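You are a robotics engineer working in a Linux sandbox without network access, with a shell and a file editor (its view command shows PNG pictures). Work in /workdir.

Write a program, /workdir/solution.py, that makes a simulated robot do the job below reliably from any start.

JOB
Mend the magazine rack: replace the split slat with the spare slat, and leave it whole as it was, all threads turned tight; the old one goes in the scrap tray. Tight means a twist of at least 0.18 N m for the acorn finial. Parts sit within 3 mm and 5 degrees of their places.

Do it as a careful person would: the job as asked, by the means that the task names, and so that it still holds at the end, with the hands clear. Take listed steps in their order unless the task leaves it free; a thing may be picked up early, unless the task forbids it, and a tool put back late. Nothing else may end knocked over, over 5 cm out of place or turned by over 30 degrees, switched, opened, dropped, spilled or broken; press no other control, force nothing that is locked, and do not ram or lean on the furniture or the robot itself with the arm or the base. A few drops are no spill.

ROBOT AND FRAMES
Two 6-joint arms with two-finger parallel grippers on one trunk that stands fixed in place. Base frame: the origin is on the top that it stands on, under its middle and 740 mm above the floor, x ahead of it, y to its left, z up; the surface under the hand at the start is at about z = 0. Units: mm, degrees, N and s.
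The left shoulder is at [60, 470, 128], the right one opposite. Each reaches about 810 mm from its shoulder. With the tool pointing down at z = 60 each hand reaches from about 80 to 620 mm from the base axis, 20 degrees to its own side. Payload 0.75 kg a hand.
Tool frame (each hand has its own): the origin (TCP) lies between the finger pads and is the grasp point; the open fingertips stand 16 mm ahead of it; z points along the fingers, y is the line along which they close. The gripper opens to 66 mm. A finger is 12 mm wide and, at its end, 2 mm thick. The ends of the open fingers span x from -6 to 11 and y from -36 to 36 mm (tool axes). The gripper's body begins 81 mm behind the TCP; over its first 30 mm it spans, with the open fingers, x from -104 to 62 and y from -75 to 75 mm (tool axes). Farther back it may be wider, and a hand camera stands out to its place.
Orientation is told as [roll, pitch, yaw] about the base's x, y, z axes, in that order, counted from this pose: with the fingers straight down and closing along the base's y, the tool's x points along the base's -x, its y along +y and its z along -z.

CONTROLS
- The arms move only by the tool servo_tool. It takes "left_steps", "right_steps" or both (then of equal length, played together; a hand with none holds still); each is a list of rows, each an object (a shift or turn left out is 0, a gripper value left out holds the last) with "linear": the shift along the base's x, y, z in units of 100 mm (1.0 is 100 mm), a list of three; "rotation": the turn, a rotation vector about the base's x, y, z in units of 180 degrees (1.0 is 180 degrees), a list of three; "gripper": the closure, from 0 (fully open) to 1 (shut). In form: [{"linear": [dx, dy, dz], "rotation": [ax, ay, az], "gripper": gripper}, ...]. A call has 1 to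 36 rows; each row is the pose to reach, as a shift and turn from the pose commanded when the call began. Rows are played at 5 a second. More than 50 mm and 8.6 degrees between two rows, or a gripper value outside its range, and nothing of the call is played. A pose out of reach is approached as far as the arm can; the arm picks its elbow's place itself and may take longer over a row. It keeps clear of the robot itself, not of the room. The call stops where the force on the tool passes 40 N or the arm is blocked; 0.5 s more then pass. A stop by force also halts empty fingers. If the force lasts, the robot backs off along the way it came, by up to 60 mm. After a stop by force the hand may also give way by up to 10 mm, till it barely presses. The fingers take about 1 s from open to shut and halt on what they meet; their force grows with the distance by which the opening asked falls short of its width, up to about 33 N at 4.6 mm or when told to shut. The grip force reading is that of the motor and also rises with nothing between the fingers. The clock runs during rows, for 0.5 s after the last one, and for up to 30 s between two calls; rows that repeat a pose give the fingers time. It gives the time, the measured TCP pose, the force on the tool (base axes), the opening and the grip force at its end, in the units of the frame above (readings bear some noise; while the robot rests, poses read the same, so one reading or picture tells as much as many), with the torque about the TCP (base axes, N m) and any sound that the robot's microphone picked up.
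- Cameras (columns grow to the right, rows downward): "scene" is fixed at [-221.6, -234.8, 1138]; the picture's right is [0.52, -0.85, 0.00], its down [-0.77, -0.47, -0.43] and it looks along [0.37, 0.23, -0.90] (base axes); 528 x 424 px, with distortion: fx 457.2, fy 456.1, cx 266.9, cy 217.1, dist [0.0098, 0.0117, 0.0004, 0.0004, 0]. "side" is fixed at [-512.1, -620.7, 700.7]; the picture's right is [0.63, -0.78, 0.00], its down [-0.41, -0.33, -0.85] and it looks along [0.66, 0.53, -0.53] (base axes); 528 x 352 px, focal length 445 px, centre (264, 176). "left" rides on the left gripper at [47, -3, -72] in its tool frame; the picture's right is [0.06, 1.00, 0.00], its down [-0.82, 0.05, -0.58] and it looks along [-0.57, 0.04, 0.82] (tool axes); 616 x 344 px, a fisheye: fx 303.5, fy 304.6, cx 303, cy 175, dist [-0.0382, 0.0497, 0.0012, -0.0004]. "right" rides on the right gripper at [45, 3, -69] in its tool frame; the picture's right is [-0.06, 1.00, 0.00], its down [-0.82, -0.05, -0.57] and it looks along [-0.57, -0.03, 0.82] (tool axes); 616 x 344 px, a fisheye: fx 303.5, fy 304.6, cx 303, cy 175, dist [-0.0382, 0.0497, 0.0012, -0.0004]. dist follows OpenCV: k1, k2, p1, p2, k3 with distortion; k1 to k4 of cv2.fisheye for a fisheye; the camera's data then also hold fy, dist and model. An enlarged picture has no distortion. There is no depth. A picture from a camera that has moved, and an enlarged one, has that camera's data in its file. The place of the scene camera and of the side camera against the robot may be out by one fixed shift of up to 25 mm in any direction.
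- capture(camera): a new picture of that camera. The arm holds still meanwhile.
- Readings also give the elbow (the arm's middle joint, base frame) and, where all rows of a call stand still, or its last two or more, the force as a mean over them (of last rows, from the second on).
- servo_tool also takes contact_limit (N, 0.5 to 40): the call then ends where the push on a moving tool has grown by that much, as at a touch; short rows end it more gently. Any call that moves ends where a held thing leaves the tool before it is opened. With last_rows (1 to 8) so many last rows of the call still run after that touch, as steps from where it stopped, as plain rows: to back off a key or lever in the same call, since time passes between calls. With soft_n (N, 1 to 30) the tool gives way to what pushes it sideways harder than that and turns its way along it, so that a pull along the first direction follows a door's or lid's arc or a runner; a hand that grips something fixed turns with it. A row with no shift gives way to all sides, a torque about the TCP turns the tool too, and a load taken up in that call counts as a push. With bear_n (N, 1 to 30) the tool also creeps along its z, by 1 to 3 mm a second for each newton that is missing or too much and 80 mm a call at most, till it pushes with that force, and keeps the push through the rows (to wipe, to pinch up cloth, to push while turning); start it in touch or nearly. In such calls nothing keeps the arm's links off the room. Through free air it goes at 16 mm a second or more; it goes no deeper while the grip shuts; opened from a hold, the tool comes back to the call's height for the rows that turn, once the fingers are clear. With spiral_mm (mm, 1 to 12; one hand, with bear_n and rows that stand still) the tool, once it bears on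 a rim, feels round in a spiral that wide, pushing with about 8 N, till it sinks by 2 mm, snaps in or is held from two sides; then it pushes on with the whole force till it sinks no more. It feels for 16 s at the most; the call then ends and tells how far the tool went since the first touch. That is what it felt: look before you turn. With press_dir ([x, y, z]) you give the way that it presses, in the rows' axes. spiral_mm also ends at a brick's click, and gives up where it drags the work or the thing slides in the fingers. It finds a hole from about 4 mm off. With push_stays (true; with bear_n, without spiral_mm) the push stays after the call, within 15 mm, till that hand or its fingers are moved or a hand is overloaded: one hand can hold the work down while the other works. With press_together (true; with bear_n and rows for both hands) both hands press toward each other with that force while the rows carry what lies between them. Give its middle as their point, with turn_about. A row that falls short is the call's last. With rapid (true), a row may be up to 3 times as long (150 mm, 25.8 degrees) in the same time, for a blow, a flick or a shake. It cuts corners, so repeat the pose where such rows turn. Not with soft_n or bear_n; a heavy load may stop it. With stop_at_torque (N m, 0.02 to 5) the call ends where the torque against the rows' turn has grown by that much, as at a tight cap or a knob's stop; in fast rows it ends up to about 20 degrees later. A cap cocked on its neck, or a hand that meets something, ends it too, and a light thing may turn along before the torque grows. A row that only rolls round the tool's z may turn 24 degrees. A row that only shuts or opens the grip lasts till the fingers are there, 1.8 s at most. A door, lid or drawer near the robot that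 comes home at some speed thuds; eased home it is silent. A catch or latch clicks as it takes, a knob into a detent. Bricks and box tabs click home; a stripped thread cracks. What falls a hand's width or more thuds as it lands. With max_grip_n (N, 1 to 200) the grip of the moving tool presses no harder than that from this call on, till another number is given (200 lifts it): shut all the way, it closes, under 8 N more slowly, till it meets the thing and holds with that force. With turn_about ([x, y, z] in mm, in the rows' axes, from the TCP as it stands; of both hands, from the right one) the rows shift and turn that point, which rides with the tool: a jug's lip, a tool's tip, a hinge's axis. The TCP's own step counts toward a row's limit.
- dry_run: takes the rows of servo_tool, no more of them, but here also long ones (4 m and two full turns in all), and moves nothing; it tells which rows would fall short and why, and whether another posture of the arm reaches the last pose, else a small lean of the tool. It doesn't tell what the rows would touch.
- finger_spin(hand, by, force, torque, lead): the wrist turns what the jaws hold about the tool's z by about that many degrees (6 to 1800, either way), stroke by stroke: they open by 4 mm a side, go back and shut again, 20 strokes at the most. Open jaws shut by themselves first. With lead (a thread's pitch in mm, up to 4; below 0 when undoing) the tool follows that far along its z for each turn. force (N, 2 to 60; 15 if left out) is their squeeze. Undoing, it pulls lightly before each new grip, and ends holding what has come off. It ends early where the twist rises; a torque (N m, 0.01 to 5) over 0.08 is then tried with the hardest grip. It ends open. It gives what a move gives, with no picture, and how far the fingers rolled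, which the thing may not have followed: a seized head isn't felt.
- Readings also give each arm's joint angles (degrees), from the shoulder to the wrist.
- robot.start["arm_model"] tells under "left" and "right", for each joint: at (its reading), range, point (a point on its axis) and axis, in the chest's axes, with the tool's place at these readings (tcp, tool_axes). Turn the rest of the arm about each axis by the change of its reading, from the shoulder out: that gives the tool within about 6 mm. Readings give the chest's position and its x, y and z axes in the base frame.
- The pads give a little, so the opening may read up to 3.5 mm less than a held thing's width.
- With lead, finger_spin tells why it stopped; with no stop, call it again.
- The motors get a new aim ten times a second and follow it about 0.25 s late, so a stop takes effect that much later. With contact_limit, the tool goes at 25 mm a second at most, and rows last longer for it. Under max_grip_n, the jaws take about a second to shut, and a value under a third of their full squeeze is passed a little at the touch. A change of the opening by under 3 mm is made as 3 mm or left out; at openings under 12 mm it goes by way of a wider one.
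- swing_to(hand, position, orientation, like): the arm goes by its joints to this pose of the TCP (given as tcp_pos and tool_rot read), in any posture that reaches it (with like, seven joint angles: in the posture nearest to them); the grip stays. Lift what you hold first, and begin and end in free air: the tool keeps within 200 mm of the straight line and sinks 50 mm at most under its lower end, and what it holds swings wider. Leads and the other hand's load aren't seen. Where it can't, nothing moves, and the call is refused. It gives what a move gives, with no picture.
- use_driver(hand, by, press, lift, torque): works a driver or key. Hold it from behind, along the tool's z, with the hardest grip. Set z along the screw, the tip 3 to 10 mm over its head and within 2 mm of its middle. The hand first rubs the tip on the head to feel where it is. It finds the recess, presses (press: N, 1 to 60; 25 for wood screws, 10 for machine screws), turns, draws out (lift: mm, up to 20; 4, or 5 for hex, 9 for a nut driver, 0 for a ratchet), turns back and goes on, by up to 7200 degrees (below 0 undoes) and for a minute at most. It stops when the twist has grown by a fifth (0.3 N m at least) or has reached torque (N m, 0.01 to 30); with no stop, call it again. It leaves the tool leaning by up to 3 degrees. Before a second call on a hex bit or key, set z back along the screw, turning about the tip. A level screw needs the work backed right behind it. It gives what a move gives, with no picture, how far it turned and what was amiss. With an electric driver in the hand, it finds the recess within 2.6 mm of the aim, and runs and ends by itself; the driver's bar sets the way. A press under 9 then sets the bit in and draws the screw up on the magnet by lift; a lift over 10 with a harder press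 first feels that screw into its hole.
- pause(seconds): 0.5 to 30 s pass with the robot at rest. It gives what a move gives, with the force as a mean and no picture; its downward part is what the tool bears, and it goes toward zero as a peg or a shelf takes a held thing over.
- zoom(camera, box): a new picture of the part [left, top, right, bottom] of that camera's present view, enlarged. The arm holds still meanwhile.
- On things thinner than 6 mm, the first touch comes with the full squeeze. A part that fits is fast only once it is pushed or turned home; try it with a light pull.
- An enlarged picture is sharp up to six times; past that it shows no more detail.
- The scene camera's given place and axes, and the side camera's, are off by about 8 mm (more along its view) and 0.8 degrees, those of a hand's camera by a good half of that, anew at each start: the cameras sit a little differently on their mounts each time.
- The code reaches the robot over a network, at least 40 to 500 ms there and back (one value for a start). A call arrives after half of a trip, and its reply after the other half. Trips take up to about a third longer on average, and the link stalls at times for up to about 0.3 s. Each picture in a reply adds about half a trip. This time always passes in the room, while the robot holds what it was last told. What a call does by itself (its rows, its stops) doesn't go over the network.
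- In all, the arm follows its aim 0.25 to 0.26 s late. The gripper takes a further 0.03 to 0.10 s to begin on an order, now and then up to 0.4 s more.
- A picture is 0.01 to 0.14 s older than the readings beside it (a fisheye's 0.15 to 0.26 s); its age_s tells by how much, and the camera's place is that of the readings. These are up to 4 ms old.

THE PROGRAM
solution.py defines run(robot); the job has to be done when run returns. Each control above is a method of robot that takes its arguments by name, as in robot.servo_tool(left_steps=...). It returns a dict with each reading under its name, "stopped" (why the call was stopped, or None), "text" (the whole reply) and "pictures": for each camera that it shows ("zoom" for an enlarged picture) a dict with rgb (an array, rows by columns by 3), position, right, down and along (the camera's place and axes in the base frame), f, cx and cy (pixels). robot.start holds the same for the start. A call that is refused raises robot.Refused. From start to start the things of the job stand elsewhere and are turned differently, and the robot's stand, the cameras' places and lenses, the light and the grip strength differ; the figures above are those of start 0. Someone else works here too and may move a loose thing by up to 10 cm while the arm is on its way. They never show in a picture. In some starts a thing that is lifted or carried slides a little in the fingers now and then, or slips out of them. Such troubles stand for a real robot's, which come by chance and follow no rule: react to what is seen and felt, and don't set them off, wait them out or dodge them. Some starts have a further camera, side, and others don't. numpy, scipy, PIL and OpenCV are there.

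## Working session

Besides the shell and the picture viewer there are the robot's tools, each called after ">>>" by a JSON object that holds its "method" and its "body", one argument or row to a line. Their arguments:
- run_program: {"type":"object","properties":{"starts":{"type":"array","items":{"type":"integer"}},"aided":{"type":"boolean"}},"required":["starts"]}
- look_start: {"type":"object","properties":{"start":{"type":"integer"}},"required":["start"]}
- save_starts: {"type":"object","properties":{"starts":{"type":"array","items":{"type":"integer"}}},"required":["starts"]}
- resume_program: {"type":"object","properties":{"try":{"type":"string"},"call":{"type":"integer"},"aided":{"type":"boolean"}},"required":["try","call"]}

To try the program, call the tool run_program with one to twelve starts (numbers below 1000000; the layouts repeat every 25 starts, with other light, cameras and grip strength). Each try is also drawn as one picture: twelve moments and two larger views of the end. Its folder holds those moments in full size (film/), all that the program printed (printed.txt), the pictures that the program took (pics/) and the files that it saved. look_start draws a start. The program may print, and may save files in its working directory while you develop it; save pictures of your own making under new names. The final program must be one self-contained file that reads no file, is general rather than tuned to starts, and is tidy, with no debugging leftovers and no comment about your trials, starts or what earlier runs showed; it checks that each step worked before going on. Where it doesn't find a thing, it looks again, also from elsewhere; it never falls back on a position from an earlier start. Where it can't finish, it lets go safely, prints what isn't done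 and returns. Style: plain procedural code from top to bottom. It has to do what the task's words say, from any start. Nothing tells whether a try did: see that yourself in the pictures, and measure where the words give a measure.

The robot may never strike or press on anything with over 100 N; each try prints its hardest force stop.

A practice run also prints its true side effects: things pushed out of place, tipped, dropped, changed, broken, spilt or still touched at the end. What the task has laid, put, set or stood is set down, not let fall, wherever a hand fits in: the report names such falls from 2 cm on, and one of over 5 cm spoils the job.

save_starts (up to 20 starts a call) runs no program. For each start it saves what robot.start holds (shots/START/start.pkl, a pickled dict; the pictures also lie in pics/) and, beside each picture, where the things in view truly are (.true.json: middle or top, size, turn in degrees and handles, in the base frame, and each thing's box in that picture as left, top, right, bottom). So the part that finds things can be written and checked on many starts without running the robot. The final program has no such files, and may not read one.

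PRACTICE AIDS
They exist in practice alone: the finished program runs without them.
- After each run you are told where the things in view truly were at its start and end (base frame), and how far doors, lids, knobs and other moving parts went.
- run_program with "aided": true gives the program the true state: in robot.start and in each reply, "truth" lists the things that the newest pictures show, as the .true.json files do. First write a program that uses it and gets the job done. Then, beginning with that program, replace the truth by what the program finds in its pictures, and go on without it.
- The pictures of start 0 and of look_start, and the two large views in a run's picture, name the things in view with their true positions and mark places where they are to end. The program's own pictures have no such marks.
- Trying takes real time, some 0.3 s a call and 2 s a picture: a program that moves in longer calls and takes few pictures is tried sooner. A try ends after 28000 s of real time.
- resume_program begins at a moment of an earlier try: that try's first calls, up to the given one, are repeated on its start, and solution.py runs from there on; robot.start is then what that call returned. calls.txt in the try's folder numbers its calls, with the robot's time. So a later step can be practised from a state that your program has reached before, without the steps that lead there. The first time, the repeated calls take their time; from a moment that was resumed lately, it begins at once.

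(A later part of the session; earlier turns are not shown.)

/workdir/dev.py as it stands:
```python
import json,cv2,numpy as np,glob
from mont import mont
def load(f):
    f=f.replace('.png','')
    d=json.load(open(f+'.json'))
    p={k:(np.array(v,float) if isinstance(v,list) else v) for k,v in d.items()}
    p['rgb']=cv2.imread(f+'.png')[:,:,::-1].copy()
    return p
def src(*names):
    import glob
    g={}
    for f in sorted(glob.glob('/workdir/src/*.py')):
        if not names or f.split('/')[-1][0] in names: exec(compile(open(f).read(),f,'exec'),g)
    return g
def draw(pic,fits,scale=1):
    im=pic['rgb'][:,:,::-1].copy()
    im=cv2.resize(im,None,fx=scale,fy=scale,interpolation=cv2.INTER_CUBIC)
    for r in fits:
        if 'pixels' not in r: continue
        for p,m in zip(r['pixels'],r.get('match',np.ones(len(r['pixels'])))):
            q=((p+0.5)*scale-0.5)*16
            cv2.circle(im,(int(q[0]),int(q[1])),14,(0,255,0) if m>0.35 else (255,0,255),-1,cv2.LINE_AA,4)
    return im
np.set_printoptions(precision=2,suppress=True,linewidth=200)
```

```bash
cd /workdir; wc -l src/*.py devrun.py solution.py; ls runs | tail -20; ls runs/019_start0; cat runs/019_start0/log.txt | cut -c1-250 | head -80
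```

```text
  125 src/a_geom.py
  203 src/b_fit.py
   88 src/c_things.py
  238 src/d_world.py
  187 src/e_motion.py
   96 src/f_find.py
  135 src/g_room.py
  330 src/h_skills.py
   75 src/i_job.py
   74 devrun.py
   35 solution.py
 1586 total
005_start0
006_start0
007_start0
008_start0
008_start14
008_start2
009_start0
009_start2
010_start0
011_start0
012_start0
013_start0
014_start0
015_start0
016_start0
017_start0
017_start13
018_start0
018_start13
019_start0
calls.txt
film
film.png
fit001.jpg
fit002.jpg
fit003.jpg
fit004.jpg
fit005.jpg
fit006.jpg
fit007.jpg
fit008.jpg
fit009.jpg
fit010.jpg
fit011.jpg
fit012.jpg
fit013.jpg
fit014.jpg
fit015.jpg
fit016.jpg
fit017.jpg
fit018.jpg
fit019.jpg
fit020.jpg
fit021.jpg
fit022.jpg
fit023.jpg
fit024.jpg
fit025.jpg
log.txt
pics
printed.txt
prof20.pkl
prof45.pkl
snug.pkl
solution.py
70.05205408072865 29.819855
mv 872 l [361.7 376.7  45. ] err [ 3.7 -0.5  2.9] [ 0.  -0.6 -0.2] dq [ 0.1 -0.  -0.6 -0.1  0.1  0.1] F [1.3, 1.4, 5.0] o 66.1  
mv 873 l [361.7 376.7  45. ] err [-0.4  0.3 -0.8] [ 0.3 -0.   0.1] dq [ 0.1 -0.1  0.1 -0.1 -0.4  0. ] F [4.6, 1.2, -0.2] o 66.1  
  see 001 left camera f303 left finial share 0.62 n 31 step [ 0.56  0.49  0.09 -0.   -0.03  0.  ] sur 0.6 sd [0.44 0.68 0.26 0.23 0.23 0.22] 
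  see 002 left camera f1460 left finial share 0.33 n 63 step [-0.06  0.69  0.24  0.05 -0.03  0.02] sur 1.2 sd [0.12 0.17 0.07 0.21 0.2  0.22] 
SAVED prof45 clock 873.4
140.69961776816194 30.290741
mv 880 l [371.7 359.4  70. ] err [-0.4  1.2  1.6] [ 0.  -0.1  0.2] dq [-0.1 -0.4  0.1 -0.2  0.1  0.2] F [1.4, 0.6, 5.6] o 66.1  
  see 003 left camera f303 left finial share 0.73 n 25 step [-0.33 -0.15 -0.06 -0.01  0.    0.  ] sur 0.5 sd [0.32 0.44 0.44 0.19 0.18 0.21] 
  see 004 left camera f1304 left finial share 0.36 n 57 step [ 0.03 -0.12 -0.15 -0.04 -0.    0.  ] sur 0.4 sd [0.1  0.14 0.16 0.17 0.16 0.21] 
SAVED prof20 clock 879.7
mv 887 l [391.7 325.2 115. ] err [-0.8  0.2  0.5] [-0.  -0.   0.2] dq [ 0.  -0.2  0.1 -0.   0.   0.2] F [1.1, -0.7, 4.2] o 50.0  
  see 005 left camera f303 left finial share 0.85 n 25 step [ 0.78  0.22  0.08 -0.    0.   -0.  ] sur 0.2 sd [0.26 0.34 0.59 0.18 0.2  0.2 ] 
mv 889 l [391.6 324.4  60. ] err [0.2 0.9 1.6] [-0.  -0.1  0.1] dq [-0.1 -0.3  0.  -0.   0.1 -0. ] F [2.9, -0.6, 4.3] o 50.0  
  see 006 left camera f303 left finial share 0.77 n 26 step [-0.18 -0.13  0.21 -0.01  0.01  0.  ] sur 0.5 sd [0.18 0.31 0.51 0.18 0.2  0.21] 
mv 891 l [391.6 324.6  25. ] err [-0.   0.3  0.6] [ 0.  -0.2  0.1] dq [ 0.  -0.2  0.1 -0.1 -0.1  0.2] F [1.1, -1.2, 4.4] o 50.0  
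mv 895 l [391.  324.4  64.9] err [ 0.1 -0.1  2.2] [-0.2 -0.5  0. ] dq [ 0.  -0.5  0.2 -0.  -0.2  0.1] F [-0.1, 0.2, -6.8] o 26.2  
  see 007 left camera f303 left finial share 0.71 n 30 step [ 0.01 -0.22  0.32 -0.67  0.02  0.  ] sur 0.4 sd [0.16 0.31 0.61 1.04 0.36 0.22] 
mv 898 r [ 258.8 -225.5  250. ] err [0.3 0.3 1.5] [ 0.1 -0.3  0.2] dq [ 0.1 -0.  -0.3 -0.1  0.1 -0.2] F [6.6, 6.1, 5.0] o 34.6  
mv 903 l [191.  124.2 272.4] err [-0.7  0.6  2.5] [-0.4  0.   0.1] dq [ 0.  -0.3 -0.1  0.1  0.1  0.1] F [4.0, -11.5, 5.2] o 26.2  
  see 008 left camera f303 rack share 0.62 n 212 step [ 1.08 -0.21 -0.07 -0.07  0.13  0.17] sur 1.7 sd [0.23 0.37 0.31 0.1  0.07 0.07] 
  see 009 left camera f303 left finial share 0.55 n 15 step [ 0.03 -0.07  0.09 -0.25  0.02  0.  ] sur 0.2 sd [0.2  0.51 0.76 1.5  0.42 0.3 ] 
  see 010 right camera f303 rack share 0.52 n 180 step [ 0.02 -0.18  0.16 -0.   -0.03 -0.1 ] sur 0.8 sd [0.3  0.33 0.36 0.09 0.09 0.09] 
  see 011 right camera f303 left finial share 0.31 n 2 step [ 0.01 -0.    0.12  0.12  0.   -0.  ] sur 0.1 sd [0.51 0.75 0.81 1.41 0.44 0.31] REJECTED
  see 012 right camera f2256 rack share 0.40 n 62 step [ 0.78  0.93  0.67  0.1  -0.06 -0.16] sur 2.4 sd [0.34 0.42 0.17 0.06 0.09 0.06] 
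  see 013 right camera f2256 left finial share 0.29 n 12 step [-0.01  0.06 -0.13  0.06 -0.04 -0.  ] sur 0.2 sd [0.53 0.42 0.12 0.77 0.42 0.31] 
mv 906 l [191.8 124.4 253.4] err [-0.9 -0.8  1.4] [-0.2  0.2  0. ] dq [ 0.1  0.  -0.3  0.2  0.1  0.1] F [4.3, -12.2, 5.7] o 26.2  
mv 907 l [191.8 124.4 253.4] err [-0.4  0.2 -0.4] [-0.   0.1  0. ] dq [ 0.  -0.1  0.1  0.1 -0.1  0. ] F [5.1, -12.3, 5.0] o 26.2  
  see 014 left camera f303 rack share 0.66 n 211 step [ 0.18  0.21 -0.39 -0.01  0.11  0.06] sur 1.6 sd [0.2  0.33 0.27 0.09 0.06 0.06] 
  see 015 left camera f303 left finial share 0.49 n 12 step [ 0.03 -0.05  0.03 -0.09  0.01  0.  ] sur 0.2 sd [0.21 0.35 0.33 0.71 0.39 0.3 ] 
  see 016 right camera f303 rack share 0.51 n 179 step [-0.07 -0.1   0.16  0.02 -0.03  0.01] sur 0.7 sd [0.28 0.31 0.32 0.08 0.08 0.08] 
  see 017 right camera f303 left finial share 0.39 n 6 step [-0.    0.03  0.04  0.02  0.   -0.  ] sur 0.1 sd [0.45 0.52 0.52 0.71 0.4  0.31] REJECTED
  see 018 right camera f2256 rack share 0.43 n 65 step [ 0.42  0.45  0.18  0.02 -0.06 -0.07] sur 1.3 sd [0.32 0.38 0.16 0.06 0.08 0.05] 
  see 019 right camera f2256 left finial share 0.30 n 17 step [-0.04  0.42 -0.03  0.01 -0.03 -0.01] sur 1.0 sd [0.47 0.23 0.13 0.55 0.39 0.3 ] 
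HOVER [-0.47  0.07  5.7  -0.47  0.07  5.7 ] [0.32 0.29 0.2  0.55 0.39 0.3 ]
mv 911 l [191.2 124.5 240.6] err [-0.1  0.8  2.4] [-0.1 -0.1 -0.1] dq [ 0.  -0.2 -0.2 -0.1  0.3 -0.1] F [4.0, -11.3, 6.8] o 26.2  
  see 020 left camera f303 rack share 0.67 n 205 step [-0.14  0.7   0.04 -0.01  0.06  0.05] sur 0.8 sd [0.2  0.32 0.28 0.09 0.06 0.07] 
  see 021 left camera f303 left finial share 0.52 n 13 step [ 0.02 -0.39  0.16 -0.61 -0.01  0.01] sur 0.4 sd [0.24 0.53 0.86 1.7  0.54 0.42] 
  see 022 right camera f303 rack share 0.54 n 183 step [-0.66 -0.39  0.01  0.01 -0.01 -0.03] sur 1.3 sd [0.27 0.31 0.32 0.08 0.08 0.09] 
  see 023 right camera f303 left finial share 0.34 n 4 step [-0.01  0.11 -0.1  -0.1  -0.   -0.01] sur 0.2 sd [0.44 0.61 0.93 1.61 0.55 0.43] REJECTED
  see 024 right camera f2256 rack share 0.46 n 59 step [ 0.16  0.38  0.13  0.02 -0.04 -0.03] sur 0.9 sd [0.32 0.4  0.16 0.06 0.09 0.06] 
  see 025 right camera f2256 left finial share 0.25 n 12 step [-0.01  0.26 -0.33 -0.48 -0.05 -0.  ] sur 0.5 sd [0.46 0.23 0.15 0.64 0.54 0.42] REJECTED
DOWN [-0.82  0.13 -4.46 -0.82  0.13 -4.46]
on clock 910.6 wrist 73 T [0.52, 0.23, -0.02] F [4.0, -11.3, 6.8] o 26.2 33.2 z 243.0 None
[([192.0, 124.0, 237.0], -150.0)]
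first clock 916.4 wrist -149 T [-0.26, 0.23, 0.07] F [2.1, -4.5, -1.6] o 26.2 32.9 z 242.5 None
[([192.0, 125.0, 236.0], -10.0)]
back clock 922.2 wrist 149 T [-0.27, -0.16, 0.02] F [0.6, -2.4, -1.3] o 46.5 0.0 z 242.3 None
shut clock 923.6 wrist 150 T [0.32, 0.34, -0.04] F [3.7, -9.2, 4.0] o 26.2 33.1 z 242.3 None
stroke 0 clock 933.4 wrist -150 T [-0.26, 0.01, 0.04] F [0.5, -1.0, -1.0] o 26.2 32.9 z 241.9 None
[([191.0, 125.0, 236.0], 52.0)]
back clock 938.9 wrist 149 T [-0.15, -0.02, 0.02] F [-0.1, -0.7, -0.6] o 46.2 0.0 z 242.3 None
shut clock 940.4 wrist 150 T [0.36, 0.08, 0.02] F [2.7, -5.6, 2.1] o 26.2 33.2 z 242.3 None
stroke 1 clock 946.2 wrist -150 T [-0.38, 0.04, 0.04] F [0.7, -1.6, -0.5] o 26.2 32.9 z 241.9 None
[([192.0, 125.0, 235.0], 111.0)]
back clock 951.6 wrist 149 T [-0.28, -0.17, -0.01] F [-0.9, 2.2, -3.4] o 46.2 0.1 z 242.3 None
shut clock 953.1 wrist 150 T [0.19, 0.34, -0.07] F [1.8, -5.4, 0.7] o 26.2 32.6 z 242.4 None
stroke 2 clock 962.8 wrist -150 T [-0.41, 0.04, 0.03] F [-0.1, 0.1, 0.1] o 26.2 32.8 z 242.1 None
[([191.0, 126.0, 234.0], 173.0)]
back clock 968.3 wrist 149 T [-0.29, -0.03, 0.0] F [-0.8, 0.4, -3.6] o 46.2 0.0 z 242.3 None
shut clock 969.8 wrist 150 T [-0.24, -0.16, -0.04] F [-1.1, 1.6, -0.2] o 26.2 33.2 z 242.5 None
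stroke 3 clock 979.5 wrist -150 T [-0.65, 0.07, 0.05] F [-0.6, 1.8, 0.0] o 26.2 32.8 z 242.0 None
[([191.0, 126.0, 233.0], -125.0)]
back clock 985.2 wrist 149 T [-0.26, -0.17, -0.01] F [-1.9, 6.3, -5.8] o 46.2 0.1 z 242.5 None
shut clock 986.7 wrist 150 T [0.03, 0.19, -0.01] F [-0.7, 2.8, -0.2] o 26.6 32.6 z 242.6 None
stroke 4 clock 996.4 wrist -150 T [-0.37, 0.05, 0.02] F [0.0, 2.0, -0.1] o 26.6 32.6 z 242.4 None
[([192.0, 126.0, 232.0], -65.0)]
back clock 1002.1 wrist 150 T [0.21, 0.14, 0.02] F [1.8, -3.8, 3.5] o 46.5 0.1 z 242.8 None
shut clock 1003.6 wrist 150 T [0.13, -0.14, 0.03] F [1.0, -3.6, 1.8] o 26.2 32.9 z 242.8 None
stroke 5 clock 1009.7 wrist -150 T [-0.41, 0.0, 0.06] F [-2.0, 3.7, -0.4] o 26.2 33.0 z 242.7 None
[([191.0, 126.0, 231.0], -6.0)]
back clock 1016.1 wrist 149 T [0.0, -0.11, -0.01] F [-0.1, -1.2, 0.2] o 46.2 0.0 z 242.7 None
shut clock 1017.6 wrist 150 T [-0.1, 0.11, -0.04] F [0.2, 1.0, -0.2] o 26.2 33.5 z 242.7 None
stroke 6 clock 1021.6 wrist -2 T [0.0, 0.11, -0.2] F [0.9, -1.5, 0.3] o 26.2 32.9 z 242.7 stopped in row 14 (left hand): the torque grew by the amount asked; the commanded pose is now the measured one
[([191.0, 126.0, 231.0], -155.0)]
SAVED snug clock 1021.6
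call 609
shut clock 1026.2 wrist 60 T [0.25, -0.24, 0.02] F [-1.2, -1.9, -0.4] o 26.2 33.6 z 242.6 None
tight clock 1027.7 wrist 57 T [-0.47, 0.0, 0.2] F [-1.4, 4.6, -0.4] o 26.2 32.7 z 242.6 None
tight clock 1029.2 wrist 54 T [-0.47, -0.01, 0.25] F [-0.1, 0.0, -1.0] o 26.2 32.9 z 242.6 None
```

```bash
cd /workdir; cat solution.py; cat devrun.py
```

```text
import sys; sys.path.insert(0,'/workdir')
import devrun; globals().update({k:v for k,v in devrun.G.items() if not k.startswith('__')})
def after(w):
    h='left';n='left finial';r=w['robot']
    # profile pictures
    F=located(w,n)
    set_grip(w,h,66)
    for lean,d,z in ((45,60,45),(20,40,70)):
        T=tool_pose(F[:3,3]+turn(Z*-60)@np.array([-d,0,z]),-60,lean)
        log(leeway(w,h,T),room(obstacles(w),T,hand_points(66)))
        if leeway(w,h,T)>0 and room(obstacles(w),T,hand_points(66))>5:
            travel(w,h,T,within=3); look(w,h,n); look(w,h,n,points=outline_points(w,n)); save(w,'prof%d'%lean)
    take_from_bench(w,h,n)
    screw_on(w,h,n)
    def rep(t):
        x=w['reading']; log(t,'clock',x['clock'],'wrist %.0f'%wrist_angle(w,h),'T',x[h+'_wrist_torque'],'F',x[h+'_contact_force'],'o',x[h+'_opening'],x[h+'_grip_force'],'z %.1f'%located(w,h)[2,3],x['stopped'])
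    def zoomgap():
        p=snap(w,'right',carry(located(w,'rack'),[(x,136,z) for x in(-20,20) for z in(205,255)]))
        log([(t['centre'],t['yaw']) for t in truth(devrun.LAST[0],'acorn finial') if t['centre'][2]>200 and t['centre'][1]>0])
    rep('on'); zoomgap()
    roll(w,h,-150-wrist_angle(w,h),stop_at_torque=0.15); rep('first'); zoomgap()
    for k in range(10):
        set_grip(w,h,46); roll(w,h,150-wrist_angle(w,h)); rep('back'); set_grip(w,h,0); rep('shut')
        s=roll(w,h,-300,step=12,stop_at_torque=0.12); rep('stroke %d'%k); zoomgap()
        if s: break
    save(w,'snug'); log('call',devrun.CALLS[0])
    for k in range(3):
        set_grip(w,h,46); roll(w,h,60-wrist_angle(w,h)); set_grip(w,h,0); rep('shut')
        for j in range(8 if k<2 else 0):
            roll(w,h,-4,step=1); rep('tight'); 
        if k==2: roll(w,h,-200,step=5); rep('over')
        zoomgap()
    set_grip(w,h,46); reach(w,h,raised(located(w,h),50),within=5)
def run(robot):
    devrun.drive(robot,'/workdir/runs/018_start0/step14.pkl',until=14,after=after)
"""Development harness: loads src/*.py and supplies tracing."""
import glob,pickle,cv2,numpy as np,time
from dev import draw
np.set_printoptions(precision=2,suppress=True,linewidth=220)
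G={}
LOG=[None];N=[0]
def log(*a):
    if LOG[0] is None: LOG[0]=open('log.txt','w')
    print(*a,file=LOG[0],flush=True)
def TRACE(world,picture,name,found,step,surprise,good):
    N[0]+=1
    cam=world['parent']['picture']
    log('  see %03d'%N[0],cam,'f%d'%picture['f'],name,'share %.2f n %d'%(found['share'],found['count']),'step',step,'sur %.1f'%surprise,'sd',np.sqrt(np.abs(np.diag(found['cover']))),'' if good else 'REJECTED')
    cv2.imwrite('fit%03d.jpg'%N[0],draw(picture,[found]))
def MOVED(world,hand,goal,stopped,change,angles,lag):
    T=G['located'](world,hand);r=world['reading']
    log('mv %.0f'%r['clock'],hand[0],goal[:3,3].round(1),'err',(T[:3,3]-goal[:3,3]).round(1),G['turn_of'](T[:3,:3]@goal[:3,:3].T).round(1),'dq',(world['angles'][hand]-angles).round(1),'F',r[hand+'_contact_force'],'o',r[hand+'_opening'],stopped or '','' if world['sure'][hand] else '?')
G.update(TRACE=TRACE,MOVED=MOVED,log=log)
for f in sorted(glob.glob('/workdir/src/*.py')): exec(compile(open(f).read(),f,'exec'),G)
def save(world,name):
    pickle.dump({k:v for k,v in world.items() if k!='robot'},open(name+'.pkl','wb'))
    log('SAVED',name,'clock',world['reading']['clock'])
def restore(robot,path):
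    w=pickle.load(open(path,'rb'));w['robot']=robot
    return w
G.update(save=save,restore=restore)
def truth(reply,name):
    t=reply['truth'];t=t['things'] if isinstance(t,dict) else t
    return [x for x in t if x['name']==name]
G['truth']=truth

import traceback,types,json,os
CALLS=[0]
def proxy(robot,hook=None):
    P=types.SimpleNamespace(start=robot.start,Refused=robot.Refused)
    def wrap(n):
        f=getattr(robot,n)
        def g(**k):
            CALLS[0]+=1
            r=f(**k)
            LAST[0]=r
            if r.get('sound') or 'heard' in r.get('text','') or 'microphone' in r.get('text',''): log('SOUND',r.get('sound'),[l for l in r['text'].split('\n') if 'heard' in l or 'sound' in l or 'microphone' in l])
            return r
        return g
    for n in ('servo_tool','capture','zoom','swing_to','dry_run','finger_spin','pause'): setattr(P,n,wrap(n))
    return P
LAST=[None]
STEPS=['survey','bring_rack_into_reach','remove_finial','remove_rail','remove_slat','scrap_slat','fit_slat','fit_rail','fit_finial','put_rack_back']
def drive(robot,resume=None,until=99,after=None):
    """resume: path of a stepNN.pkl"""
    P=proxy(robot); k=[0]; first=0
    if resume:
        w=restore(P,resume); first=w['_step']; CALLS[0]=w['_call']
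    else: w=G['new_world'](P)
    def wrap(n,f):
        def g(world,*a):
            k[0]+=1
            if k[0]<=first: return
            if k[0]>until: raise StopIteration
            log('=== STEP',k[0],n,a,'call',CALLS[0],'clock',world['reading']['clock'])
            r=f(world,*a)
            world['_step']=k[0];world['_call']=CALLS[0]
            save(world,'step%02d'%k[0]); log('   at call',CALLS[0])
            return r
        return g
    for n in STEPS:
        if n in G: G[n]=wrap(n,G[n])
    try: G['mend'](w); print('DONE clock',w['reading']['clock'])
    except StopIteration: print('until',k[0]-1,'call',CALLS[0])
    except Exception as e:
        log(traceback.format_exc()); print('FAILED step',k[0],'call',CALLS[0],repr(e)[:300]); w['_call']=CALLS[0]; w['_step']=k[0]; save(w,'fail')
        return w
    if after: after(w)
    return w
```

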